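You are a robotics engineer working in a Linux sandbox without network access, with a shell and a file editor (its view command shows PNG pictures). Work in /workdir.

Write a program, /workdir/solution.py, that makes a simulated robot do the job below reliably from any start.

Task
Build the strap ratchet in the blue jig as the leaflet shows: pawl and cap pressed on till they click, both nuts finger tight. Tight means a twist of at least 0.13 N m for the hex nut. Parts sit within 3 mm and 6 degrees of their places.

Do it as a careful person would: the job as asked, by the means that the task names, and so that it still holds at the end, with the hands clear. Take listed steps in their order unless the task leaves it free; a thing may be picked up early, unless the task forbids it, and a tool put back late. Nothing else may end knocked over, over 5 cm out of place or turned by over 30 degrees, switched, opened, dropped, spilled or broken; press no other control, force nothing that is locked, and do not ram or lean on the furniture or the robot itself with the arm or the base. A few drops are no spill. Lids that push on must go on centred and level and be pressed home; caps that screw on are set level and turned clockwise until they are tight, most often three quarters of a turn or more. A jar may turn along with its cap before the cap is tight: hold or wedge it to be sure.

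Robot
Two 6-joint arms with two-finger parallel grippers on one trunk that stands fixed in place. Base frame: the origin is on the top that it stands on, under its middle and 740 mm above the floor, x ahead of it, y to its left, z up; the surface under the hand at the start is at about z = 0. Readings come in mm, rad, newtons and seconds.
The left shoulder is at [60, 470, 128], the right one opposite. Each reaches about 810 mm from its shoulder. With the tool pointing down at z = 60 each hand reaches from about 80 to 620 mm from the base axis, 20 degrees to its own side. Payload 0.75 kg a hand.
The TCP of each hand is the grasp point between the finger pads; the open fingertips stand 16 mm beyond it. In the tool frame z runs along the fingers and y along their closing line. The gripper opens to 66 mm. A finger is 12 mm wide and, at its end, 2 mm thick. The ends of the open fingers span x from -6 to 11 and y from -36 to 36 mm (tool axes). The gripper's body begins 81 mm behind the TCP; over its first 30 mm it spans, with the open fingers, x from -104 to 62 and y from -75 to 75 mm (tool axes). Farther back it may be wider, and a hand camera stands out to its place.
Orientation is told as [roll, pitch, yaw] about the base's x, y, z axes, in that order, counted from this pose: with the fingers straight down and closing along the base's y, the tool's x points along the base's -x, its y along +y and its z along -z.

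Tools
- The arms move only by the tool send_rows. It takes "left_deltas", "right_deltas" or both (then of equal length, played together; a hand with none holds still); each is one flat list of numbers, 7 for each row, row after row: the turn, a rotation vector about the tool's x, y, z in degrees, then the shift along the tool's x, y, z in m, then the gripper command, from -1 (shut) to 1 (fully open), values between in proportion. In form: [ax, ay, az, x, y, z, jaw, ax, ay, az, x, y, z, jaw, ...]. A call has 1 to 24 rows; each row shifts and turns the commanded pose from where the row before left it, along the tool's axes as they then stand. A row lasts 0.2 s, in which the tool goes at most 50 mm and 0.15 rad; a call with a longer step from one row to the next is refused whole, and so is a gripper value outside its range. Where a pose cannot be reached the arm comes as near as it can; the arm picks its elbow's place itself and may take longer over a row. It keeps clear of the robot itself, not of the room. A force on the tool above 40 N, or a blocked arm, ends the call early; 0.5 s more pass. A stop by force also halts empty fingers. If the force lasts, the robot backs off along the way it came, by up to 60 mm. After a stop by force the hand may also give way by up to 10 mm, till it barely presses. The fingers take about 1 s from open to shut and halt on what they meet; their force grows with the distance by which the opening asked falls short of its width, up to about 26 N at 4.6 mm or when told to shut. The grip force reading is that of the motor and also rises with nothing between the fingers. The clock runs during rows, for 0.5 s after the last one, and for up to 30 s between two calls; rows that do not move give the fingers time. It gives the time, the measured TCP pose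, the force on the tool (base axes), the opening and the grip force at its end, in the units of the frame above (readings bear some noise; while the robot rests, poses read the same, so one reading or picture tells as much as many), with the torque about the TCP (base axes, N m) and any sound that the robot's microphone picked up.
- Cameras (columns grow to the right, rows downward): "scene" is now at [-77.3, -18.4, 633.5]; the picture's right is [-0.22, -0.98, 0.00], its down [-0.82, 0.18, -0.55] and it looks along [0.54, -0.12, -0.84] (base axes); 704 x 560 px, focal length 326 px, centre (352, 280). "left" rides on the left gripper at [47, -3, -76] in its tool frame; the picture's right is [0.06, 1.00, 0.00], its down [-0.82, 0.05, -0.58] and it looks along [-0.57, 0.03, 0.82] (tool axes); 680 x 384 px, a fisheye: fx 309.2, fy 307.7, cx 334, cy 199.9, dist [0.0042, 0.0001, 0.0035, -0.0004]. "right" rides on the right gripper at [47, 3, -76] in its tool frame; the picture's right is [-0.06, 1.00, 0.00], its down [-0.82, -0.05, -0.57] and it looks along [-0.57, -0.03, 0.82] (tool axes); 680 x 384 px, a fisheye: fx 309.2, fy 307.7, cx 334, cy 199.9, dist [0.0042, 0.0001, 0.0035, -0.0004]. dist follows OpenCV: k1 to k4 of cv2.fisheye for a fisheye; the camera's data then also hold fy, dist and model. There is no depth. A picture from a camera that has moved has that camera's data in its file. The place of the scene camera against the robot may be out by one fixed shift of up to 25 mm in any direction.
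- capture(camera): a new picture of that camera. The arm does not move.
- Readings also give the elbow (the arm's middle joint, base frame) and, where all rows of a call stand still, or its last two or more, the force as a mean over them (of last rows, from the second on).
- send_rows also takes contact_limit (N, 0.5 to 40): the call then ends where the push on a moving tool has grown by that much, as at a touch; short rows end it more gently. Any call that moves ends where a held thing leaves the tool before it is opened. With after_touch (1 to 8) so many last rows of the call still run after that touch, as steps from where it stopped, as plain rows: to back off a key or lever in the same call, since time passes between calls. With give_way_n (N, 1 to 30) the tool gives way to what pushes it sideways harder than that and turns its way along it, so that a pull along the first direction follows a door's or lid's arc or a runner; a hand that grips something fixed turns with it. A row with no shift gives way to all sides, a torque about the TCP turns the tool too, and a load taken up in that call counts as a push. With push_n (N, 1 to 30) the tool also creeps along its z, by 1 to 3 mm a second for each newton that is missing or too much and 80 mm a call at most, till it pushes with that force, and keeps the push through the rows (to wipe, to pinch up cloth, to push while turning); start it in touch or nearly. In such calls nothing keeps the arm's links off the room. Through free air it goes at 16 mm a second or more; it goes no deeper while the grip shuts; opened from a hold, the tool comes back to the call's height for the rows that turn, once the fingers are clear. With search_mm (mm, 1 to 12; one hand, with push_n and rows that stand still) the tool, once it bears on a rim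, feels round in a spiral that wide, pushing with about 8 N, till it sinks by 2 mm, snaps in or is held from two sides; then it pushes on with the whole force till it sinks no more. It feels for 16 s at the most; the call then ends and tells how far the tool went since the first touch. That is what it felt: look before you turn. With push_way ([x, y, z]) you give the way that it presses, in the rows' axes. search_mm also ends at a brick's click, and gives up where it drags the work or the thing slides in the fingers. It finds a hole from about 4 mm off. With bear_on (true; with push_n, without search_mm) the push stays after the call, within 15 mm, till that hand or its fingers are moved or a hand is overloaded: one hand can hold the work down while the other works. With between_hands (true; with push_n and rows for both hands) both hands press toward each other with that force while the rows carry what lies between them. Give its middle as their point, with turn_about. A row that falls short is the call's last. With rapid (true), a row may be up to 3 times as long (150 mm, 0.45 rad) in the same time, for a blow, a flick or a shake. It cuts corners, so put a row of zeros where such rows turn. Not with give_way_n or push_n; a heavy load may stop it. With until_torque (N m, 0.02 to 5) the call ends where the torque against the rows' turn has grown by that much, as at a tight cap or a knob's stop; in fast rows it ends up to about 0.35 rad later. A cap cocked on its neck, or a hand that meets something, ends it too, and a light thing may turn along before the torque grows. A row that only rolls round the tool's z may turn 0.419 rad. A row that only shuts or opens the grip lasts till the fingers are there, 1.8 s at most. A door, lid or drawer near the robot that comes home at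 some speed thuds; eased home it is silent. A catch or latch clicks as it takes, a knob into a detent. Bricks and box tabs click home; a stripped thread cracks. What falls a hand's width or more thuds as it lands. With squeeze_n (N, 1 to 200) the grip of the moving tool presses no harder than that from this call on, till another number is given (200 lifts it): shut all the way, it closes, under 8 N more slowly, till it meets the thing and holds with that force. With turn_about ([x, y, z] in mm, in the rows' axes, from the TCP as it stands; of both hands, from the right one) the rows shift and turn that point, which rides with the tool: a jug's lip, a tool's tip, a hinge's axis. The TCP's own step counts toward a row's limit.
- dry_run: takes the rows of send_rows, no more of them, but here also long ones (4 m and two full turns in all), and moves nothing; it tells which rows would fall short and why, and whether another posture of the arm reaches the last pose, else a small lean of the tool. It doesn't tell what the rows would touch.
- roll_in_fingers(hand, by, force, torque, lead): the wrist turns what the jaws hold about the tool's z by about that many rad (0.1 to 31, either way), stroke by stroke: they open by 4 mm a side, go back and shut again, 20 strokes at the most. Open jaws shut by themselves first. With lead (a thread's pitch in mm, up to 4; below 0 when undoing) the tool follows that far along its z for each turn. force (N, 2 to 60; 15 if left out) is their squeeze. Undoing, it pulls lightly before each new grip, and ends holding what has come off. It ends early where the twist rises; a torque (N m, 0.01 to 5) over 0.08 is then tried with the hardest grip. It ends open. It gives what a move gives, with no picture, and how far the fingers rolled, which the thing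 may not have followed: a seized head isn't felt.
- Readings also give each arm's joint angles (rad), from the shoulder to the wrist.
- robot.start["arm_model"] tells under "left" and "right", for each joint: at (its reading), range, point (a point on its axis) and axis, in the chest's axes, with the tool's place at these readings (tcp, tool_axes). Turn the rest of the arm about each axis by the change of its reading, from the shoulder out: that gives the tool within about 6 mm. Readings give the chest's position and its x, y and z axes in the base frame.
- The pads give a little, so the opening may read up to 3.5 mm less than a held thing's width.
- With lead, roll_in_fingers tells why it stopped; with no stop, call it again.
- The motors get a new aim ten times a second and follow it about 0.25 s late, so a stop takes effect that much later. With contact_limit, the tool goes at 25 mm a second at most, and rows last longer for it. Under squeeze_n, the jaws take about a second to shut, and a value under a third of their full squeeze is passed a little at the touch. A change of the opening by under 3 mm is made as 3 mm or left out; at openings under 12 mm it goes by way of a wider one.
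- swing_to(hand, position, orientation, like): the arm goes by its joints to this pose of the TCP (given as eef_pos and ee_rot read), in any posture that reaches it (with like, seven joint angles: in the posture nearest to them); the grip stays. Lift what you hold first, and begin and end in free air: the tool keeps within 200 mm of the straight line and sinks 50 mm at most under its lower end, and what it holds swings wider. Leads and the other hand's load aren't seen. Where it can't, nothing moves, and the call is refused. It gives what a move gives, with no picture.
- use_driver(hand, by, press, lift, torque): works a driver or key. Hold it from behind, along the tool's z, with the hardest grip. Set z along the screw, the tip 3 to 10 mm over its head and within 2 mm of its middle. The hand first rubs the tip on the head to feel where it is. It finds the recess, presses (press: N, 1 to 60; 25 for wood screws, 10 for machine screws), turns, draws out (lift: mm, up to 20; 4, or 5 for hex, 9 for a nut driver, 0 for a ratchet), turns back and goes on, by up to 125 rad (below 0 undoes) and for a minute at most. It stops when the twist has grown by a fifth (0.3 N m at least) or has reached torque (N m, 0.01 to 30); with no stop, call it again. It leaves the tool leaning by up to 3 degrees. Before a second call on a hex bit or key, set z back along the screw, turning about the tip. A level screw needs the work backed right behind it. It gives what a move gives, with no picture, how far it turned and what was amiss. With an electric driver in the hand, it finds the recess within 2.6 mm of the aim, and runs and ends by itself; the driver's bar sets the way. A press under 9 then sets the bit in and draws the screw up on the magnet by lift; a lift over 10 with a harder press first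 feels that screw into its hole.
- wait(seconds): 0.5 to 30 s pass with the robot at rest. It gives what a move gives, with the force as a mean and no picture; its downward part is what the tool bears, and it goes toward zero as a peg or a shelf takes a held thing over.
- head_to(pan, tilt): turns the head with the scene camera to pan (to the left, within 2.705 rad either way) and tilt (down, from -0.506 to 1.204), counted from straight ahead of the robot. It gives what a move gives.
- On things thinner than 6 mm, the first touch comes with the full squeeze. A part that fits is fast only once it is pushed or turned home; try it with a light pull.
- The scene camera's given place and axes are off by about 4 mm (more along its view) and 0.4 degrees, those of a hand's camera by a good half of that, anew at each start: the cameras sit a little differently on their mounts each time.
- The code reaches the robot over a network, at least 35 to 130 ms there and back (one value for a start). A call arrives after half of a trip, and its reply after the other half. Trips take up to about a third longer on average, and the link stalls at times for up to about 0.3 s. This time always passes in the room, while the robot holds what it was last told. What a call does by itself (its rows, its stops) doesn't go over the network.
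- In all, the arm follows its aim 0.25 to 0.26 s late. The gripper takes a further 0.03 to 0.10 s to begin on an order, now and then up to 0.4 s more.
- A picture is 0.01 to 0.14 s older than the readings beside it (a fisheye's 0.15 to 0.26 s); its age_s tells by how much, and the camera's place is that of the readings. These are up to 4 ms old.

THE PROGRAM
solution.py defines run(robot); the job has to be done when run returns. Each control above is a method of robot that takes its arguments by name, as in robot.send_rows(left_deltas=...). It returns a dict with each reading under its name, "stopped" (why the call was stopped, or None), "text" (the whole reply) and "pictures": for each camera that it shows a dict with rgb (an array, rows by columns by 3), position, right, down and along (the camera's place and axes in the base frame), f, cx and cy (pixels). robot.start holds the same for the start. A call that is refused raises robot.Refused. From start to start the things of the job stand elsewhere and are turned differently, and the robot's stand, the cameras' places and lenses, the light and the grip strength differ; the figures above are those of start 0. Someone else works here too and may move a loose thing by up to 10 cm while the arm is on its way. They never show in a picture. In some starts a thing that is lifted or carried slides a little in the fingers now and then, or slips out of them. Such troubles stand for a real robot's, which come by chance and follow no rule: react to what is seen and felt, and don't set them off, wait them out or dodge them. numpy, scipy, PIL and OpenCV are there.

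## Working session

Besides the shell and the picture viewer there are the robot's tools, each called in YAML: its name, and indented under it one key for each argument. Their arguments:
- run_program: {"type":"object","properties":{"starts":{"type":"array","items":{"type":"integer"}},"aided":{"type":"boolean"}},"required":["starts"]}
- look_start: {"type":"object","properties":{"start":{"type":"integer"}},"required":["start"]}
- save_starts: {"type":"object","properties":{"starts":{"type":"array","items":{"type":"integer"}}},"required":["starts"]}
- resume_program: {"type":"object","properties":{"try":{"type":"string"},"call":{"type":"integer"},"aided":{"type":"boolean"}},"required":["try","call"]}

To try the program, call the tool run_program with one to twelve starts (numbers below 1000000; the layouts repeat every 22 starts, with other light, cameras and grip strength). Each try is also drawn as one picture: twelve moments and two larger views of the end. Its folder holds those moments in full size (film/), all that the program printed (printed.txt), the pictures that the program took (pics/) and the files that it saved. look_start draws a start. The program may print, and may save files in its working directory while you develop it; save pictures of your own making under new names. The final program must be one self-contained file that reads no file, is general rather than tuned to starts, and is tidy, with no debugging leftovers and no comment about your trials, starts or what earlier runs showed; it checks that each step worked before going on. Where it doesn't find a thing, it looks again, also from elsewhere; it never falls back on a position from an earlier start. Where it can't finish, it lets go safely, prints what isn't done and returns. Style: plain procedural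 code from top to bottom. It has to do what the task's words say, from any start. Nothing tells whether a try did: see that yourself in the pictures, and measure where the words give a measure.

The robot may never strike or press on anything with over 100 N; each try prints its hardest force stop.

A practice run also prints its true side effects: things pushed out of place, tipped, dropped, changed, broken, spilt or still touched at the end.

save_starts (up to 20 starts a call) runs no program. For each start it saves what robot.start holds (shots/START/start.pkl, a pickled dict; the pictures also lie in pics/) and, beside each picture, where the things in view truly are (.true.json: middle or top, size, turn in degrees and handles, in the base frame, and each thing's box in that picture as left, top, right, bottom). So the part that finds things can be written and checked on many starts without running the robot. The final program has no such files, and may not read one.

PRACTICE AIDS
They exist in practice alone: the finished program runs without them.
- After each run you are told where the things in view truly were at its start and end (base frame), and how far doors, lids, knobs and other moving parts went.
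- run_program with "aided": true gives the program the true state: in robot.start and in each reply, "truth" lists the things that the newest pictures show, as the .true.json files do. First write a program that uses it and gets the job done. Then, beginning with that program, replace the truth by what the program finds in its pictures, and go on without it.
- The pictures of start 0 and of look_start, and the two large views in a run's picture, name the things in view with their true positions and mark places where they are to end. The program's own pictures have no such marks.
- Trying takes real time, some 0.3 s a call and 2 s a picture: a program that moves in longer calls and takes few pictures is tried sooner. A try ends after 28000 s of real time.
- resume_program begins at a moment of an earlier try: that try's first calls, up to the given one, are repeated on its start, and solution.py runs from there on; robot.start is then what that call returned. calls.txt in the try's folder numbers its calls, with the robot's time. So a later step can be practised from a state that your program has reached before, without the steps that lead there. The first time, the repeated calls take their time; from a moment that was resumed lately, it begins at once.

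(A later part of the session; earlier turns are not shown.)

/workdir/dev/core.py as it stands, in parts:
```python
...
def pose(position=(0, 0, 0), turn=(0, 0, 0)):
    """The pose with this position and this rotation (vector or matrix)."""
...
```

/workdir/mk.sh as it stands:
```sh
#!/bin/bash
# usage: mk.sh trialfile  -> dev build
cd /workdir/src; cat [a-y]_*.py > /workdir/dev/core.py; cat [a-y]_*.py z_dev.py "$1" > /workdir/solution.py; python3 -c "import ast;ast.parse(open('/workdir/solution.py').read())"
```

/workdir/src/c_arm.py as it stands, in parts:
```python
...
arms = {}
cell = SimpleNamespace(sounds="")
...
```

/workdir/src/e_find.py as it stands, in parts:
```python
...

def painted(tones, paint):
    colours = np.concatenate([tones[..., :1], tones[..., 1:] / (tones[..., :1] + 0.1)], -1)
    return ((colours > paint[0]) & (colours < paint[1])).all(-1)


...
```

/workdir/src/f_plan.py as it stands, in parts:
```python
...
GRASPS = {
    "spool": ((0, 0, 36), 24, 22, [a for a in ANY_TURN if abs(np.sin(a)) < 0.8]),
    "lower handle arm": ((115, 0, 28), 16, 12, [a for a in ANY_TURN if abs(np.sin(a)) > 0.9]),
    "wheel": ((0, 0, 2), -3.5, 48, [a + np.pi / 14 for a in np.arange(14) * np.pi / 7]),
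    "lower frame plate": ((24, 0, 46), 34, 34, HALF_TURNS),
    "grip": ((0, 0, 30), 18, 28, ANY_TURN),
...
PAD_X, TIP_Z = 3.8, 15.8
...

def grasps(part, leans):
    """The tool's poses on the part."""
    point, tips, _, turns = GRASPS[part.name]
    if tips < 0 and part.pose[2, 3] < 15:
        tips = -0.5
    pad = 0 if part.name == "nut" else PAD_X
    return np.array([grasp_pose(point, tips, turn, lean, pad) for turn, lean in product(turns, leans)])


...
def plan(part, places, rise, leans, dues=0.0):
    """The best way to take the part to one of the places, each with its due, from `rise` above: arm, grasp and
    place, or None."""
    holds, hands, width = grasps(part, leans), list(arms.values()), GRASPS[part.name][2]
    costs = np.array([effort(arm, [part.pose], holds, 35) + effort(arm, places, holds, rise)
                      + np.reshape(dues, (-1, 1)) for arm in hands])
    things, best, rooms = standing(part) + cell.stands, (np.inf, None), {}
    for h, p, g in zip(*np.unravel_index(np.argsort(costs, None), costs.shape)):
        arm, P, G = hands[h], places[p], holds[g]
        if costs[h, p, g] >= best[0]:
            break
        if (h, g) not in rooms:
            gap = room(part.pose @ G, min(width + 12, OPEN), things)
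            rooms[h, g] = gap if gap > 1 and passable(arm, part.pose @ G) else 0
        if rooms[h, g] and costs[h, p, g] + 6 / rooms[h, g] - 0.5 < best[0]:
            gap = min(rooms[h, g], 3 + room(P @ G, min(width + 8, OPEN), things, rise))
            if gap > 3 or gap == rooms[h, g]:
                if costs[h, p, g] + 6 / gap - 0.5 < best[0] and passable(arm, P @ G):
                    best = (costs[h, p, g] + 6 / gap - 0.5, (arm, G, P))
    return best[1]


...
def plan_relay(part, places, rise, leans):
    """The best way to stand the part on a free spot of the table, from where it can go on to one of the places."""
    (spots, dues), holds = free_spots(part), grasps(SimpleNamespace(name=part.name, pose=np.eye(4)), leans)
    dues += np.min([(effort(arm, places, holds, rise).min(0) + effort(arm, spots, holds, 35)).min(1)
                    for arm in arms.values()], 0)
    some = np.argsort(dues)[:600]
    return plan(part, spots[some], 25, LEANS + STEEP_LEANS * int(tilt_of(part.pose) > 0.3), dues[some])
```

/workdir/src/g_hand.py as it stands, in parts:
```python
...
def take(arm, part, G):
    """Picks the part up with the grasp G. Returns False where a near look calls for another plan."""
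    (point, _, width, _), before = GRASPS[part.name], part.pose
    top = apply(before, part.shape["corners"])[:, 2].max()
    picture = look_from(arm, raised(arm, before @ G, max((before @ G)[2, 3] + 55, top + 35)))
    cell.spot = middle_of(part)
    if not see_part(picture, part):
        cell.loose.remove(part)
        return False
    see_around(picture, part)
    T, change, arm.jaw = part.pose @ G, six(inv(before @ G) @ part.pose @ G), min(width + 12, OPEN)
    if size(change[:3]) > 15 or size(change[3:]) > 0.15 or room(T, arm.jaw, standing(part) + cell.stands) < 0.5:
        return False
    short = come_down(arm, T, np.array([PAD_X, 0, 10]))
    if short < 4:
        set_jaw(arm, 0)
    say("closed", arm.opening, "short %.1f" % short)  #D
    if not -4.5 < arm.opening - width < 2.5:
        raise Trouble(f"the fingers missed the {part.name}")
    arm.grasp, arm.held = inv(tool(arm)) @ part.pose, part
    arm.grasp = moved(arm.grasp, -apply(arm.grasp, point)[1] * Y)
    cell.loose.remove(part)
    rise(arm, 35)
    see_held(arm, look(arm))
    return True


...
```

```bash
cd /workdir; cat src/h_steps.py src/z_dev.py trials/t14.py dev/plan1.py
```

```text
# ---------------------------------------------------------------- the assembly

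# The leaflet's steps: the part, the earlier step whose part it goes on (None: the jig), its place on that, the turns
# that are as good, and how far above its place it first meets its seat.
STEPS = (
    ("spool", None, flat(0, 0, 14, 0), HALF_TURNS, 9.5),
    ("lower handle arm", 0, flat(0, 0, 24, 0), (0,), 88),
    ("wheel", 0, flat(0, 0, 28, 0), HALF_TURNS, 84),
    ("lower frame plate", 0, flat(0, 0, 32, np.pi), (0,), 80),
    ("grip", 1, flat(115, 0, 28, 0), ANY_TURN, 89),
    ("sleeve", 3, flat(-100, 0, 36, 0), ANY_TURN, 72),
    ("upper frame plate", 3, flat(0, 0, 90, np.pi), (0,), 22),
    ("wheel", 0, flat(0, 0, 94, 0), HALF_TURNS, 18),
    ("upper handle arm", 1, flat(0, 0, 98, 0), (0,), 19),
    ("cap", 0, flat(0, 0, 103.5, 0), ANY_TURN, 8.5),
    ("pawl", 6, flat(-55, 4, 94, 0), (0,), 10),
    ("nut", 1, flat(115, 0, 102, 0), ANY_TURN, 15),
    ("nut", 3, flat(-100, 0, 94, 0), ANY_TURN, 14),
)
# How far above its place a part may rest before it is pressed or screwed home.
PROUD = {"cap": 2.5, "pawl": 2.5, "nut": 12.5}
THREAD_PITCH = 1.75


def find_missing():
    """Looks for the parts that are still needed and whose places are not known."""
    names = [step[0] for step in STEPS[len(cell.built):]]
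    for part in cell.loose:
        names.remove(part.name)
    if names:
        seek(names, cell.spot)


def seat(place, mate):
    """The place, shifted as the part that it is on has been seen to sit. A plate also turns with the one under it."""
    if mate is None:
        return place
    name, _, planned, _, _ = STEPS[mate]
    off = cell.built[mate][1] @ inv(planned)
    if name == "spool":
        return moved(place, off[:3, 3] * [1, 1, 0])
    return levelled(off) @ place


def see_jig(picture, key, others=()):
    """The jig's pose in this picture, made level about the point `key` in the jig's axes."""
    T, _, found = measure(picture, cell.assembly, cell.jig, restate(spread(1.5, 0.005), pose(key)), others, (6, 4, 2))
    J = moved(levelled(T), apply(T, key) - apply(levelled(T), key))
    say("  jig found %.2f" % found, six(inv(cell.jig) @ J) * DEG); keep("jig", picture, T=T, shape=cell.assembly)  #D
    if found < 0.45:
        raise Trouble("the jig is not where it was")
    return J


def see_seat(arm, place, mate, entry):
    """Measures the held part and its seat in a new picture. Returns where the part belongs."""
    picture = look(arm)
    see_held(arm, picture)
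    held = [(arm.held.shape, held_pose(arm))]
    jig = see_jig(picture, apply(place, entry * Z), held)
    if mate is not None:
        part, T = cell.built[mate]
        others = held + [(JIG, jig)] + [(other, jig @ U) for other, U in cell.built if U is not T]
        doubt = spread([0.6, 0.6, 0.3], [0.002, 0.002, 0.008])
        fit, covariance, found = measure(picture, part, jig @ T, doubt, others, (4, 2))
        say("  mate found %.2f" % found, six(inv(jig @ T) @ fit) * DEG)  #D
        if found > 0.5:
            cell.built[mate] = part, flat(*(inv(jig) @ fit)[:2, 3], T[2, 3], yaw_of(inv(jig) @ fit))
    return jig @ seat(place, mate)


def line_up(arm, place, mate, entry, aside):
    """Brings the held part from above to just over its seat, off by `aside`. Returns where the part belongs."""
    for ups in ((12, 8), (5, 2.5)):
        target = see_seat(arm, place, mate, entry)
        for up in ups:
            lead(arm, moved(target, aside), entry + up)
    for _ in range(2):
        if size((held_pose(arm) - target)[:2, 3] - aside[:2]) > 0.9 and above(arm, target) > entry:
            lead(arm, moved(target, aside), above(arm, target) - 0.4)
    return target


def tip_in(arm, place, entry, aside):
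    """Sets the spool's flange into its close socket: aslant, near side first, and then upright."""
    inward = unit((arm.shoulder - cell.jig[:3, 3]) * [1, 1, 0])
    tilt = 0.13 * np.cross(Z, inward)
    aslant = moved(place @ pose(turn=tilt @ (cell.jig @ place)[:3, :3]), -1.5 * inward @ cell.jig[:3, :3])
    start = line_up(arm, aslant, None, entry + 0.5, aside)
    target = start @ inv(aslant) @ place
    for _ in range(3):
        if above(arm, start) > entry + 1.3 and lag(arm) < 8:
            lead(arm, moved(start, aside), entry + 0.8)
    shift(arm, 2.5 * Z, rest=0)
    for _ in range(2):
        if (held_pose(arm) - target)[:3, 3] @ inward < -0.6:
            lead(arm, moved(start, 2.2 * inward + aside), above(arm, start), 1.0)
    if sink(arm, target, 4.5):
        ends = [joints(arm, T) + (0, 0, -0.012, 0, 0.005, 0)
                for T in (goal(arm), about(held_pose(arm)[:3, 3], -tilt) @ goal(arm))]
        send(arm, [forward(arm, q) for q in np.linspace(*ends, 6)])
    return target


def put(arm, place, mate, entry):
    """Lowers the held part onto its seat. Where it catches, it is measured, lifted and tried again a little aside.
    Returns where the part belongs."""
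    name = arm.held.name
    proud = PROUD.get(name, 0)
    travel(arm, moved(cell.jig @ seat(place, mate), (entry + 15) * Z) @ inv(arm.grasp))
    height = entry
    for attempt in range(9):
        aside = 0.7 * (attempt > 1) * np.array([np.cos(2.4 * attempt), np.sin(2.4 * attempt), 0])
        if height < entry - 5 and name != "spool":
            for up in (5, 3):
                lead(arm, moved(target, aside), height + up)
        elif name == "spool":
            target = tip_in(arm, place, entry, aside)
        else:
            target = line_up(arm, place, mate, entry, aside)
        if sink(arm, target, max(entry - 5, 1)) and sink(arm, target, 12, 25):
            sink(arm, target, 0.3)
        target = see_seat(arm, place, mate, max(above(arm, target), 0))
        height = above(arm, target)
        status(arm, target, "put %d" % attempt)  #D
        if height < proud + (3 if name == "spool" else 1.2) - 1.2 * (proud > 0):
            return target
        if height >= entry - 5 or name == "spool":
            rise(arm, entry + 15 - height)
    raise Trouble(f"the {name} does not go onto its seat")


def see_built(picture, name, place, entry):
    """The pose in the jig's axes in which the picture shows the part on its seat, home or not; or None."""
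    part = SHAPES[name]
    jig = see_jig(picture, place[:3, 3], [(part, cell.jig @ place)])
    heights = [0] + list(np.arange(3, entry + 2, 3.0))
    guesses = [jig @ place @ pose(z * Z, a * Z) for z in heights for a in (0, 0.12, -0.12, 0.35, -0.35)]
    guesses = [jig @ place] + [T for _, T in search(picture, part, guesses, 0, [(cell.assembly, jig)])[:3]]
    doubt = spread([0.7, 0.7, 2], [0.004, 0.004, 0.08])
    fits = [measure(picture, part, T, doubt, [(cell.assembly, jig)], (6, 4, 2)) for T in guesses]
    T, _, found = max(fits, key=lambda fit: fit[2] + 0.05 * (fit is fits[0]))
    say("built", name, np.array([fit[2] for fit in fits]), six(inv(jig @ place) @ T) * DEG); keep("built " + name, picture, T=T, name=name)  #D
    return levelled(inv(jig) @ T) if found > 0.5 else None


def press_home(arm, top):
    """Presses on this point with the shut fingertips, harder and harder, till it clicks."""
    point = np.array([PAD_X, 0, TIP_Z])
    set_jaw(arm, 0)
    come_down(arm, moved(tool(arm), top - apply(tool(arm), point)), point)
    for force in (12, 19, 26, 30):
        if "snap" not in cell.sounds:
            down = [float(value) for value in -goal(arm)[2, :3]]
            take_in(robot.send_rows(**rows_for(arm, arm.aim, [arm.aim] * 7), push_n=force, push_way=down))
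            arm.aim = arm.told
            say("  push", force, apply(tool(arm), point) - top, arm.force, cell.sounds)  #D
    rise(arm, 45)


def roll(arm, by, down=0.0, step=0.3, axis=0.0, **options):
    """Turns the tool clockwise, as seen from above, and lowers it meanwhile. Returns whether it got there."""
    start, shares = goal(arm), np.linspace(0, 1, int(abs(by) / step) + 2)[1:]
    return send(arm, [moved(start, -down * k * Z) @ about(axis * X, by * k * Z) for k in shares], **options)


def see_nut(arm, nut):
    """The pose of the nut on its stud, turned as nearly like the tool as its six sides allow."""
    picture, yaw = look(arm), yaw_of(tool(arm) @ pose(turn=DOWN))
    doubt = spread([1, 1, 1.5], [0.02, 0.02, 0.15])
    fits = [measure(picture, SHAPES["nut"], flat(*nut[:3, 3] + z * Z, yaw + a), doubt, [(cell.assembly, cell.jig)],
                    (7, 5, 3, 2)) for z in (0, 2) for a in (0, 0.35, -0.35)]
    T, _, found = max(fits, key=lambda fit: fit[2])
    say("   nut %.2f" % found, T[:3, 3] - nut[:3, 3], "to tool", apply(inv(tool(arm)) @ T, 6 * Z), "yaw %.0f" % (57.3 * wrap(yaw_of(T) - yaw, np.pi / 3))); keep("nut", picture, T=T, name="nut")  #D
    if found < 0.5:
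        raise Trouble("the nut is not on its stud")
    return flat(*T[:3, 3], yaw + wrap(yaw_of(T) - yaw, np.pi / 3))


def grip_nut(arm, nut, pad):
    """Shuts the open fingers on the nut's flats, with the nut's axis `pad` beside the tool's."""
    roll(arm, yaw_of(tool(arm) @ pose(turn=DOWN)) - yaw_of(nut), rest=1)
    point = np.array([pad, 0, TIP_Z])
    for _ in range(3):
        off = nut[:3, 3] + 4.5 * Z - apply(tool(arm), point)
        if size(off[:2]) > 1.2 or abs(off[2]) > 2.5:
            steer(arm, moved(tool(arm), off * [1, 1, abs(off[2]) > 2.5]), point)
            say("   steer", off)  #D
    set_jaw(arm, 0, rest=0)


def twist(arm):
    return cell.reply[arm.hand + "_wrist_torque"][2]


def screw_on(arm, target):
    """Runs the held nut down its stud, stroke by stroke, and tightens it."""
    nut, arm.held = held_pose(arm), None
    shift(arm, (lag(arm) - 3) * Z)
    for _ in range(20):
        by, before = 2.6 - joints(arm, arm.aim)[5], joints(arm, arm.told)[5]
        end = max(nut[2, 3] - by * THREAD_PITCH / (2 * np.pi), target[2, 3])
        free = roll(arm, by, np.clip(apply(tool(arm), TIP_Z * Z)[2] - end - 4.5, 0, 2), until_torque=0.15)
        nut = moved(nut, -(joints(arm, arm.told)[5] - before) * THREAD_PITCH / (2 * np.pi) * Z)
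        say("  stroke", free, "q5 %.2f" % joints(arm, arm.told)[5], "w", arm.opening, "tq", twist(arm), "height %.1f" % (nut - target)[2, 3], "tips %.1f" % (apply(tool(arm), TIP_Z * Z) - nut[:3, 3])[2])  #D
        set_jaw(arm, 30, rest=0)
        roll(arm, -np.pi / 3 * np.floor((joints(arm, arm.aim)[5] + (2.7 if free else 0.5)) / (np.pi / 3)), step=0.41)
        nut = see_nut(arm, nut)
        if free or nut[2, 3] > target[2, 3] + 2:
            grip_nut(arm, nut, 0)
        elif tighten(arm, nut):
            rise(arm, 45)
            return
        else:
            grip_nut(arm, see_nut(arm, nut), 0)
    raise Trouble("the nut does not get tight")


def tighten(arm, nut):
    """Turns the seated nut in small steps till the twist has grown well over what is asked, and opens the fingers.
    Returns whether it did grow so."""
    roll(arm, 0.1)
    friction, twists = twist(arm), [0]
    grip_nut(arm, nut, PAD_X)
    while len(twists) < 22 and min(twists[-2:]) < 0.26:
        roll(arm, 0.025 if twists[-1] > 0.08 else 0.06, axis=PAD_X)
        twists.append(twist(arm) - friction)
    say("  tighten friction", friction, np.array(twists), "w", arm.opening)  #D
    set_jaw(arm, 30)
    return min(twists[-2:]) >= 0.26


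def add_part(name, mate, place, turns, entry):
    """One try at a step of the leaflet."""
    arm, chosen = fetch(name, [cell.jig @ seat(place, mate) @ pose(turn=a * Z) for a in turns], entry + 22)
    place = place @ inv(cell.jig @ seat(place, mate)) @ chosen
    cell.sounds = ""
    checkpoint("held%d" % len(cell.built))  #D
    target = put(arm, place, mate, entry)
    if name == "nut":
        screw_on(arm, target)
    else:
        part = let_go(arm)
        if name in PROUD:
            press_home(arm, apply(part.pose, 13 * Z))
            if "snap" not in cell.sounds:
                raise Trouble(f"the {name} does not click")
    set_jaw(arm, OPEN)
    return see_built(look(arm), name, seat(place, mate), entry)


def do_step(name, mate, place, turns, entry):
    """Tries a step till the part is seen to sit in its place."""
    for _ in range(4):
        try:
            T = add_part(name, mate, place, turns, entry)
        except Trouble as trouble:
            say("TROUBLE", trouble)  #D
            T, reason = None, trouble
            for arm in arms.values():
                back_off(arm)
        if T is None and sum(part.name == name for part in cell.loose) < sum(step[0] == name for step in STEPS[len(cell.built):]):
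            picture = look_at(apply(cell.jig @ place, SHAPES[name]["middle"]), 170)
            T = see_built(picture, name, seat(place, mate), entry)
        if T is not None:
            off = inv(seat(place, mate)) @ T
            turn = wrap(yaw_of(off), 2 * np.pi / len(turns)) * (len(turns) < 3)
            if off[2, 3] < 1.8 and abs(turn) < 0.075:
                cell.built.append((SHAPES[name], flat(*T[:2, 3], place[2, 3], yaw_of(T))))
                cell.assembly = joined([(JIG, np.eye(4))] + cell.built)
                return
            say("MISPLACED", name, six(off) * DEG)  #D
            cell.loose.append(SimpleNamespace(name=name, shape=SHAPES[name], pose=cell.jig @ T))
    raise Trouble(f"the {name} does not get into its place")


def survey():
    """Learns the arms' offsets and finds everything on the table."""
    for arm in arms.values():
        park(arm)
    overview()
    pictures = []
    for arm in arms.values():
        use(arm)
        pictures += calibrate(arm)
    cell.furniture[-1] = LEAFLET, moved(cell.furniture[-1][1], (cell.jig - cell.jig_guess)[:3, 3] * [1, 1, 0])
    for picture in pictures:
        arm = arms[picture["hand"]]
        picture.update(eye=forward(arm, picture["joints"] + arm.offsets) @ arm.mount, cover=fingers(inv(arm.mount), OPEN))
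    list_views(pictures[0])
    seek([step[0] for step in STEPS], pictures=pictures)


# ================================================================ DEV ONLY
import pickle as _pk, os as _os, time as _time
np.set_printoptions(precision=2, suppress=True, linewidth=200)
DEG = np.array([1, 1, 1, 57.3, 57.3, 57.3])
LOG = []


class Logged:
    def __init__(s, r):
        s.r = r; s.start = r.start; s.Refused = r.Refused; s.n = 0; s.truth = r.start.get("truth"); s.clock = r.start["clock"]
        LOG.append(("start", {}, r.start))

    def __getattr__(s, name):
        def call(**k):
            reply = getattr(s.r, name)(**k)
            s.n += 1
            LOG.append((name, k, reply))
            if reply.get("truth"): s.truth = reply["truth"]
            s.clock = reply.get("clock", s.clock)
            if name != "dry_run" and (reply.get("stopped") or any("reach" in key for key in reply)):
                print("   !!", s.n, name, reply.get("stopped"), [(key, reply[key]) for key in reply if "reach" in key])
            for key in reply:
                if "sound" in key or "hear" in key: print("   SOUND", s.n, key, reply[key])
            return reply
        return call


def say(*a):
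    print("[%d %.0fs]" % (robot.n, robot.clock), *a)


def status(arm, target, tag):
    say(tag, six(inv(target) @ held_pose(arm)) * DEG, "pull", (goal(arm)[:3, 3] - tool(arm)[:3, 3]).round(1))


def checkpoint(name):
    _pk.dump(dict(arms=arms, cell=cell, n=robot.n), open("ck_%s.pkl" % name, "wb"))
    say("checkpoint", name)


def restore(path):
    d = _pk.load(open(path, "rb")); arms.update(d["arms"]); cell.__dict__.update(d["cell"].__dict__); robot.n = d["n"]


def keep(tag, picture, **k):
    LOG.append(("keep", tag, dict({a: b for a, b in picture.items() if a not in ("tones", "slopes", "cover", "above")}, n=robot.n,
                                  arms=_pk.loads(_pk.dumps(arms)), **k)))


def run(real):
    global robot
    import sys
    robot = Logged(real); out = sys.stdout; sys.stdout = open("log.txt", "w", buffering=1); t0 = _time.time()
    try:
        trial()
    except Exception:
        import traceback; print(traceback.format_exc())
    say("end", "wall %.0f cpu %.0f" % (_time.time() - t0, _time.process_time()))
    sys.stdout = out; print(open("log.txt").read()[-150:])
    _pk.dump(LOG, open("log.pkl", "wb"))


def trial():
    set_up(robot.start)
    survey()
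    for p in cell.loose: say(p.name, middle_of(p).round(), "tilt %.0f" % (57.3 * tilt_of(p.pose)))
    checkpoint("survey")
    for step in STEPS:
        do_step(*step); checkpoint("built%d" % len(cell.built))
    for arm in arms.values(): park(arm)
    say("ALL DONE")
from kv import *
import time as tm, core, pickle
core.say=print; core.passable=lambda a,T: joints(a,T)[2]<2.35
def tpose(t,name):
    return flat(*t["centre"], np.radians(t["yaw"]) + np.pi * ("frame" in name) + np.pi / 6 * (name == "nut")) @ pose(-SHAPES[name]['middle'])
for s in range(int(sys.argv[1]),22,2):
    st=pickle.load(open(f'/workdir/shots/{s}/start.pkl','rb')); set_up(st)
    P=survey('036_start0') if 0 else None
    T=json.load(open(f'/workdir/shots/{s}/pics/000_scene.true.json'))['things']
    lf=truth(s,'leaflet')
    if lf: cell.furniture.append((LEAFLET,flat(*lf[0]['centre'][:2],0,np.radians(lf[0]['yaw']))))
    cell.jig=jig_in_scene(prepare(st['pictures']['scene']))
    if cell.jig is None: print(s,'nojig'); continue
    cell.stands=[(S,flat(*truth(s,n)[0]['centre'][:2],0,np.radians(truth(s,n)[0]['yaw']))) for S,n in((BOARD,'board'),(REST,'rest'))]
    cell.loose=[SimpleNamespace(name=n,shape=SHAPES[n],pose=tpose(t,n),tilt=t['tilt']) for n in LOOKS for t in truth(s,n)]
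    for p in cell.loose:
        if p.pose[2,3]<5 or p.tilt>5: p.pose[2,3]=0
    out=[];t0=tm.time()
    for name,mate,place,turns,entry in STEPS:
        places=[cell.jig@place@pose(turn=a*Z) for a in turns]; leans=(0,) if name=='nut' else LEANS
        parts=[p for p in cell.loose if p.name==name]; r='none'
        for pl in (plan,plan_relay):
            w=next(((p,w) for p in parts for w in [pl(p,places,entry+22,leans)] if w),None)
            if w:
                p,(arm,G,P)=w; r=arm.hand[0]+'%d'%round(180-57.3*tilt_of(G))
                if pl is plan_relay:
                    p.pose=P; w=plan(p,places,entry+22,leans); r+='>'+(w[0].hand[0]+'%d'%round(180-57.3*tilt_of(w[1])) if w else 'FAIL')
                cell.loose.remove(p); break
        else: r='FAIL' if parts else '?'
        out.append(name[:2]+name[6:7]+':'+r); cell.built.append((SHAPES[name],place)); cell.assembly=joined([(JIG,np.eye(4))]+cell.built)
    print(s,cell.jig[:2,3].round(),' '.join(out),'%.0fs'%(tm.time()-t0),flush=True)
```

```bash
cd /workdir; python3 - <<'E'
import re
def sub(f,a,b,n=1):
    s=open(f).read(); assert s.count(a)>=1,(f,a); open(f,'w').write(s.replace(a,b))
sub('src/g_hand.py','cell.loose.remove(part)','forget(part)')
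sub('dev/plan1.py','cell.loose.remove(p)','forget(p)')
sub('src/e_find.py','''def painted(tones''','''def forget(part):
    cell.loose = [other for other in cell.loose if other is not part]


def painted(tones''')
sub('src/f_plan.py','''def grasps(part, leans):
    """The tool's poses on the part."""
    point, tips, _, turns = GRASPS[part.name]
    if tips < 0 and part.pose[2, 3] < 15:
        tips = -0.5
    pad = 0 if part.name == "nut" else PAD_X
''','''def grasps(name, leans, height):
    """The tool's poses on a part that is taken or set down at this height."""
    point, tips, _, turns = GRASPS[name]
    if tips < 0 and height < 15:
        tips = -0.5
    pad = 0 if name == "nut" else PAD_X
''')
sub('src/f_plan.py','''    holds, hands, width = grasps(part, leans), list(arms.values()), GRASPS[part.name][2]
''','''    holds = grasps(part.name, leans, min(part.pose[2, 3], places[0][2, 3]))
    hands, width = list(arms.values()), GRASPS[part.name][2]
''')
sub('src/f_plan.py','grasps(SimpleNamespace(name=part.name, pose=np.eye(4)), leans)','grasps(part.name, leans, 0)')
E
./mk.sh /workdir/trials/t14.py; cd dev; (timeout 550 python3 plan1.py 0 > /tmp/p0.txt 2>&1 & timeout 550 python3 plan1.py 1 > /tmp/p1.txt 2>&1; wait); cat /tmp/p0.txt /tmp/p1.txt
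```

```text
0 [242. -86.] sp:r0 loh:l0>r0 wh:r0 lof:l20 gr:r10 sl:r10 upf:l10 wh:r0 uph:r30 ca:r0 pa:r0 nu:r0 nu:r0 3s
2 [359.  50.] sp:r30 loh:l30 wh:r20 lof:l0 gr:r20 sl:l0 upf:l0 wh:r30 uph:l0 ca:r30 pa:r30 nu:r0 nu:r0>l0 3s
4 [365. -12.] sp:r20 loh:l0>r0 wh:r10 lof:l20 gr:r0 sl:r30 upf:l10 wh:r20 uph:l0>r10 ca:r20 pa:r30 nu:r0 nu:l0 5s
6 [354.  -5.] sp:l20 loh:l0>r0 wh:r10 lof:l20 gr:r10 sl:l0 upf:l10 wh:r20 uph:l0>r10 ca:r20 pa:l10 nu:r0 nu:r0>l0 6s
8 [ 365. -111.] sp:r0 loh:l0>r0 wh:r0 lof:l30 gr:r0 sl:r20 upf:l30 wh:r0 uph:l0>r0 ca:r0 pa:r10 nu:r0 nu:r0 5s
10 [312. -34.] sp:r0 loh:l0>r0 wh:r0 lof:l20 gr:r0 sl:r30 upf:l10 wh:r0 uph:l0>r0 ca:r10 pa:r20 nu:r0 nu:r0>l0 6s
12 [330.  39.] sp:l10 loh:l30 wh:r20 lof:l0 gr:r0 sl:l30 upf:l0 wh:r20 uph:l10 ca:l20 pa:r30 nu:r0 nu:r10>l0 3s
14 [319. 106.] sp:l0 loh:l20 wh:l30 lof:l0 gr:r20 sl:l0 upf:l0 wh:r30 uph:l0 ca:r30 pa:l0 nu:l0 nu:r0>l0 3s
16 [282. -39.] sp:r10 loh:l0>r0 wh:r0 lof:l20 gr:r0 sl:r30 upf:l10 wh:r0 uph:r30 ca:r0 pa:r10 nu:r0 nu:r0>l0 7s
18 [351. -85.] sp:r0 loh:l0>r0 wh:r0 lof:l30 gr:r0 sl:r20 upf:l20 wh:r0 uph:l0>r0 ca:r0 pa:r10 nu:r0 nu:r0>l0 9s
20 [352.  19.] sp:r20 loh:l0>r0 wh:r20 lof:l10 gr:r20 sl:l10 upf:l0 wh:r20 uph:l10 ca:l20 pa:r20>l0 nu:r0 nu:r20>l0 7s
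1 [285.  91.] sp:l0 loh:l20 wh:r20 lof:l0 gr:r10 sl:l30 upf:l0 wh:r30 uph:l20 ca:r30 pa:l10 nu:r0 nu:l0 1s
3 [358.  92.] sp:l0 loh:l20 wh:l30 lof:l0 gr:r20 sl:l30 upf:l0 wh:r30 uph:l30>l10 ca:l10 pa:l0 nu:r0 nu:l0 5s
5 [344. 118.] sp:l0 loh:l20 wh:r0>l0 lof:l0 gr:r20 sl:l0 upf:l0 wh:r30 uph:l0 ca:l30 pa:l20 nu:l0 nu:r30>l0 5s
7 [332. 116.] sp:r30 loh:l20 wh:l30 lof:l0 gr:r20 sl:r0>l0 upf:l0 wh:r30 uph:l20 ca:l0 pa:l10 nu:r0 nu:r10>l0 8s
9 [327.   6.] sp:r10 loh:l0>r0 wh:r10 lof:l10 gr:r20 sl:r30 upf:l0 wh:r10 uph:l20 ca:r20 pa:l10 nu:r0 nu:l0 4s
11 [360.  -8.] sp:r30 loh:l0>r0 wh:r10 lof:l20 gr:r20 sl:r30 upf:l10 wh:r20 uph:l0>r10 ca:r20 pa:r30 nu:r0 nu:r0>l0 6s
13 [338.  41.] sp:l0 loh:l30 wh:r20 lof:l0 gr:r0 sl:? upf:l0 wh:r20 uph:l10 ca:r30 pa:l0 nu:r0 nu:l20>l0 2s
15 [287. -34.] sp:r10 loh:l0>r10 wh:r0 lof:l10 gr:r0 sl:r30 upf:l10 wh:r0 uph:l0>r0 ca:r0 pa:r10 nu:r0 nu:r0>l0 8s
17 [352.  -6.] sp:r20 loh:l0>r0 wh:r10 lof:l20 gr:r30 sl:l0 upf:l10 wh:r20 uph:l0>r10 ca:r20 pa:r30 nu:r0 nu:l30>l0 6s
19 [335. 116.] sp:r30 loh:l20 wh:l20 lof:l0 gr:r20 sl:l0 upf:l0 wh:r30 uph:l20 ca:l0 pa:l20 nu:r0 nu:l0 3s
21 [357. 109.] sp:l20 loh:l20 wh:l30 lof:l0 gr:r30 sl:l10 upf:l0 wh:r30 uph:l10 ca:r30 pa:r0>l0 nu:r0 nu:r30>l0 5s
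```

run_program:
  starts: [1,2,17]

```text
start 1: the program ran to its end; ended at 1183 s after 785 calls; force stops 0; side effects: none; picture: runs/037_start1/film.png
truly, at the start (base frame, mm): slotted spool middle [71.0, -81.0, 49.0], turned -75.0 degrees; lower handle arm middle [430.0, 396.0, 67.0], turned -84.0 degrees; toothed wheel middle [306.0, -171.0, 23.0], turned -86.0 degrees; lower frame plate middle [356.0, 383.0, 59.0], turned -84.0 degrees; spacer sleeve middle [454.0, -74.0, 27.0], turned -115.0 degrees; handle grip middle [403.0, -188.0, 44.0], turned 158.0 degrees; upper frame plate middle [281.0, 375.0, 28.0], turned -84.0 degrees; toothed wheel middle [314.0, -271.0, 23.0], turned -86.0 degrees; upper handle arm middle [206.0, 372.0, 23.0], turned -84.0 degrees; locking pawl middle [189.0, -58.0, 7.0], turned 169.0 degrees; spool cap middle [477.0, -151.0, 7.0], turned -82.0 degrees; hex nut middle [196.0, 20.0, 6.0], turned -33.0 degrees; hex nut middle [174.0, 109.0, 6.0], turned -67.0 degrees; plate rest middle [321.0, 382.0, 11.0], turned -84.0 degrees; ratchet parts board middle [311.0, -231.0, 14.0], turned -86.0 degrees
truly, at the end (base frame, mm): slotted spool middle [287.0, 100.0, 67.0], turned -91.0 degrees; lower handle arm middle [287.0, 44.0, 75.0], turned -90.0 degrees; toothed wheel middle [297.0, 100.0, 36.0], turned -90.0 degrees; lower frame plate middle [288.0, 147.0, 75.0], turned -92.0 degrees; handle grip middle [290.0, -15.0, 68.0], turned 170.0 degrees; upper frame plate middle [279.0, 146.0, 101.0], turned -92.0 degrees; toothed wheel middle [278.0, 99.0, 100.0], turned -92.0 degrees; upper handle arm middle [277.0, 44.0, 103.0], turned -88.0 degrees; locking pawl middle [274.0, 149.0, 103.0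], turned -135.0 degrees; spool cap middle [274.0, 99.0, 112.0], turned -13.0 degrees; hex nut middle [277.0, -16.0, 115.0], turned -177.0 degrees; hex nut middle [174.0, 109.0, 6.0], turned -67.0 degrees; ratchet parts board middle [311.0, -231.0, 14.0], turned -86.0 degrees; leaflet middle [608.0, 10.0, 133.0], turned -89.0 degrees; plate rest middle [321.0, 382.0, 11.0], turned -84.0 degrees
e 1488, in see_jig
    raise Trouble("the jig is not where it was")
<run_path>.Trouble: the jig is not where it was

[785 1183s] end wall 1537 cpu 74

start 2: the program ran to its end; ended at 280 s after 136 calls; force stops 0; side effects: none; picture: runs/037_start2/film.png
truly, at the start (base frame, mm): slotted spool middle [531.0, -182.0, 49.0], turned -80.0 degrees; lower handle arm middle [467.0, 323.0, 67.0], turned -98.0 degrees; toothed wheel middle [334.0, -175.0, 23.0], turned -89.0 degrees; lower frame plate middle [392.0, 327.0, 59.0], turned -98.0 degrees; spacer sleeve middle [271.0, 34.0, 27.0], turned -17.0 degrees; handle grip middle [498.0, -108.0, 35.0], turned -63.0 degrees; upper frame plate middle [318.0, 337.0, 28.0], turned -98.0 degrees; toothed wheel middle [335.0, -275.0, 23.0], turned -89.0 degrees; upper handle arm middle [244.0, 353.0, 23.0], turned -98.0 degrees; locking pawl middle [447.0, -86.0, 7.0], turned -97.0 degrees; spool cap middle [383.0, -419.0, 7.0], turned -157.0 degrees; hex nut middle [195.0, -24.0, 6.0], turned -135.0 degrees; hex nut middle [513.0, -270.0, 6.0], turned -78.0 degrees; ratchet parts board middle [335.0, -235.0, 14.0], turned -89.0 degrees; plate rest middle [358.0, 335.0, 11.0], turned -98.0 degrees; leaflet middle [645.0, 117.0, 133.0], turned -93.0 degrees
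truly, at the end (base frame, mm): slotted spool middle [582.0, -212.0, 13.0], turned -123.0 degrees; lower handle arm middle [467.0, 323.0, 67.0], turned -98.0 degrees; toothed wheel middle [334.0, -175.0, 23.0], turned -89.0 degrees; lower frame plate middle [392.0, 327.0, 59.0], turned -98.0 degrees; spacer sleeve middle [271.0, 34.0, 27.0], turned -17.0 degrees; handle grip middle [498.0, -108.0, 35.0], turned -63.0 degrees; upper frame plate middle [318.0, 337.0, 28.0], turned -98.0 degrees; toothed wheel middle [335.0, -275.0, 23.0], turned -89.0 degrees; upper handle arm middle [244.0, 353.0, 23.0], turned -98.0 degrees; locking pawl middle [447.0, -86.0, 7.0], turned -97.0 degrees; spool cap middle [383.0, -419.0, 7.0], turned -157.0 degrees; hex nut middle [195.0, -24.0, 6.0], turned -135.0 degrees; hex nut middle [513.0, -270.0, 6.0], turned -78.0 degrees; leaflet middle [645.0, 117.0, 133.0], turned -93.0 degrees; ratchet parts board middle [335.0, -235.0, 14.0], turned -89.0 degrees; plate rest middle [358.0, 335.0, 11.0], turned -98.0 degrees
   raise Trouble(f"the {name} does not get into its place")
<run_path>.Trouble: the spool does not get into its place

[136 280s] end wall 213 cpu 55

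start 17: the program ran to its end; ended at 1349 s after 1637 calls; force stops 0; side effects: none; picture: runs/037_start17/film.png
truly, at the start (base frame, mm): slotted spool middle [438.0, -43.0, 49.0], turned -127.0 degrees; lower handle arm middle [404.0, 322.0, 67.0], turned -81.0 degrees; toothed wheel middle [350.0, -240.0, 23.0], turned -90.0 degrees; lower frame plate middle [331.0, 306.0, 59.0], turned -81.0 degrees; spacer sleeve middle [260.0, 35.0, 27.0], turned 105.0 degrees; handle grip middle [177.0, -396.0, 35.0], turned -3.0 degrees; upper frame plate middle [257.0, 295.0, 28.0], turned -81.0 degrees; toothed wheel middle [350.0, -340.0, 23.0], turned -90.0 degrees; upper handle arm middle [182.0, 289.0, 23.0], turned -81.0 degrees; locking pawl middle [563.0, -358.0, 7.0], turned 120.0 degrees; spool cap middle [176.0, -323.0, 7.0], turned -126.0 degrees; hex nut middle [265.0, -264.0, 15.0], turned -56.0 degrees; hex nut middle [451.0, 8.0, 6.0], turned 116.0 degrees; plate rest middle [296.0, 304.0, 11.0], turned -81.0 degrees; ratchet parts board middle [350.0, -300.0, 14.0], turned -90.0 degrees; leaflet middle [630.0, -64.0, 133.0], turned -90.0 degrees
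truly, at the end (base frame, mm): lower handle arm middle [167.0, 55.0, 46.0], turned -120.0 degrees; toothed wheel middle [350.0, -240.0, 23.0], turned -90.0 degrees; lower frame plate middle [331.0, 306.0, 59.0], turned -82.0 degrees; spacer sleeve middle [260.0, 35.0, 27.0], turned 105.0 degrees; handle grip middle [177.0, -396.0, 35.0], turned -3.0 degrees; upper frame plate middle [257.0, 295.0, 28.0], turned -82.0 degrees; toothed wheel middle [350.0, -340.0, 23.0], turned -90.0 degrees; upper handle arm middle [182.0, 289.0, 23.0], turned -82.0 degrees; locking pawl middle [563.0, -358.0, 7.0], turned 120.0 degrees; spool cap middle [176.0, -323.0, 7.0], turned -126.0 degrees; hex nut middle [265.0, -264.0, 15.0], turned -56.0 degrees; hex nut middle [451.0, 8.0, 6.0], turned 116.0 degrees; ratchet parts board middle [350.0, -300.0, 14.0], turned -90.0 degrees; plate rest middle [296.0, 304.0, 11.0], turned -82.0 degrees
e(f"the {name} does not get into its place")
<run_path>.Trouble: the lower handle arm does not get into its place

[1637 1349s] end wall 1129 cpu 115
```

```bash
cd /workdir; sed -E 's/ +/ /g; s/\[ /[/g' runs/037_start2/log.txt | cut -c1-200 | tail -90
```

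```text
[6 16s] sight left [0.92 0.92 0.92 0.63 0.63 0.6 ]
[8 22s] sight left [0.82 0.83 0.83]
[10 26s] sight left [0.85]
[12 30s] sight left [0.87]
[14 34s] sight left [0.83]
[16 37s] sight left [0.85]
[19 49s] sight right [0.79 0.79 0.79]
[21 54s] sight right [0.8 0.8 0.8]
[23 58s] sight right [0.83]
[25 63s] sight right [0.8]
[27 67s] sight right [0.78]
[29 71s] sight right [0.77]
[99 191s] sweep 27 unseen 164 missing [] [('lower h', np.float64(1.0)), ('lower f', np.float64(0.91)), ('upper f', np.float64(0.92)), ('upper h', np.float64(0.96)), ('wheel', np.float64(0.97)), ('whee
[99 191s] stand [0.52 2.84 0.89 0.44 0.77 0.48 0.63 2.85]
[99 191s] stand [2.7 2.68 2.67 2.71]
[99 191s] lower handle arm [464. 318. 69.] tilt 0
[99 191s] lower frame plate [391. 326. 58.] tilt 0
[99 191s] upper frame plate [314. 334. 31.] tilt 0
[99 191s] upper handle arm [241. 350. 24.] tilt 0
[99 191s] wheel [328. -177. 25.] tilt 0
[99 191s] wheel [326. -280. 25.] tilt 0
[99 191s] spool [524. -187. 48.] tilt 0
[99 191s] grip [493. -113. 36.] tilt 0
[99 191s] sleeve [265. 31. 31.] tilt 0
[99 191s] pawl [441. -90. 8.] tilt 0
[99 191s] cap [372. -426. 5.] tilt 0
[99 191s] nut [190. -25. 8.] tilt 0
[99 191s] nut [502. -276. 9.] tilt 0
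[99 191s] checkpoint survey
[99 191s] ===== spool plan right from [524. -187. 48.] tilt 0 lean 20 turn -30 to [345. 47. 17.] [1.07 0.87 0.96 -0.01 0.96 0.04]
[103 205s] seen spool found 0.88 free 0.88 tilt 0 [-0.26 -0.36 0.76 -0.21 0.02 2.32]
[104 208s] down [0.97 1.25 11.25] lag 7.0
[105 209s] down [-0.18 0.37 4.71] lag 6.7
[106 210s] down [0.13 -1.36 -2.06] lag 3.9
[107 212s] closed 21.2 short -2.1
[109 213s] held found 0.81 [-0.22 -0.41 -0.92 0.29 0.29 0.93] w 21.2
[109 213s] checkpoint held0
 !! 110 send_rows stopped in row 7 (right hand): the held thing left the tool; the commanded pose is now the measured one []
[110 216s] TROUBLE the spool slipped out of the fingers
[117 232s] jig found 0.90 [0.09 -0.09 0.52 0. 0. -0. ]
[117 232s] built spool [0.28 0.28 0.29 0.28] [-0.3 -0.24 0.02 0.04 -0.13 -2.62]
[122 245s] sweep 2 unseen 7 missing ['spool'] []
[124 255s] hint spool 0.75 [543.41 -55.29 12.98] near [(np.float64(0.61), 98), (np.float64(0.58), 91), (np.float64(0.73), 98), (np.float64(0.58), 90)]
[124 255s] TROUBLE no hand can get at the spool
[128 265s] TROUBLE no hand can get at the spool
[132 272s] TROUBLE no hand can get at the spool
Traceback (most recent call last):
 File "solution.py", line 1785, in run
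 trial()
 ~~~~~^^
 File "solution.py", line 1799, in trial
 do_step(*step); checkpoint("built%d" % len(cell.built))
 ~~~~~~~^^^^^^^
 File "solution.py", line 1711, in do_step
 raise Trouble(f"the {name} does not get into its place")
<run_path>.Trouble: the spool does not get into its place

[136 280s] end wall 213 cpu 55
```

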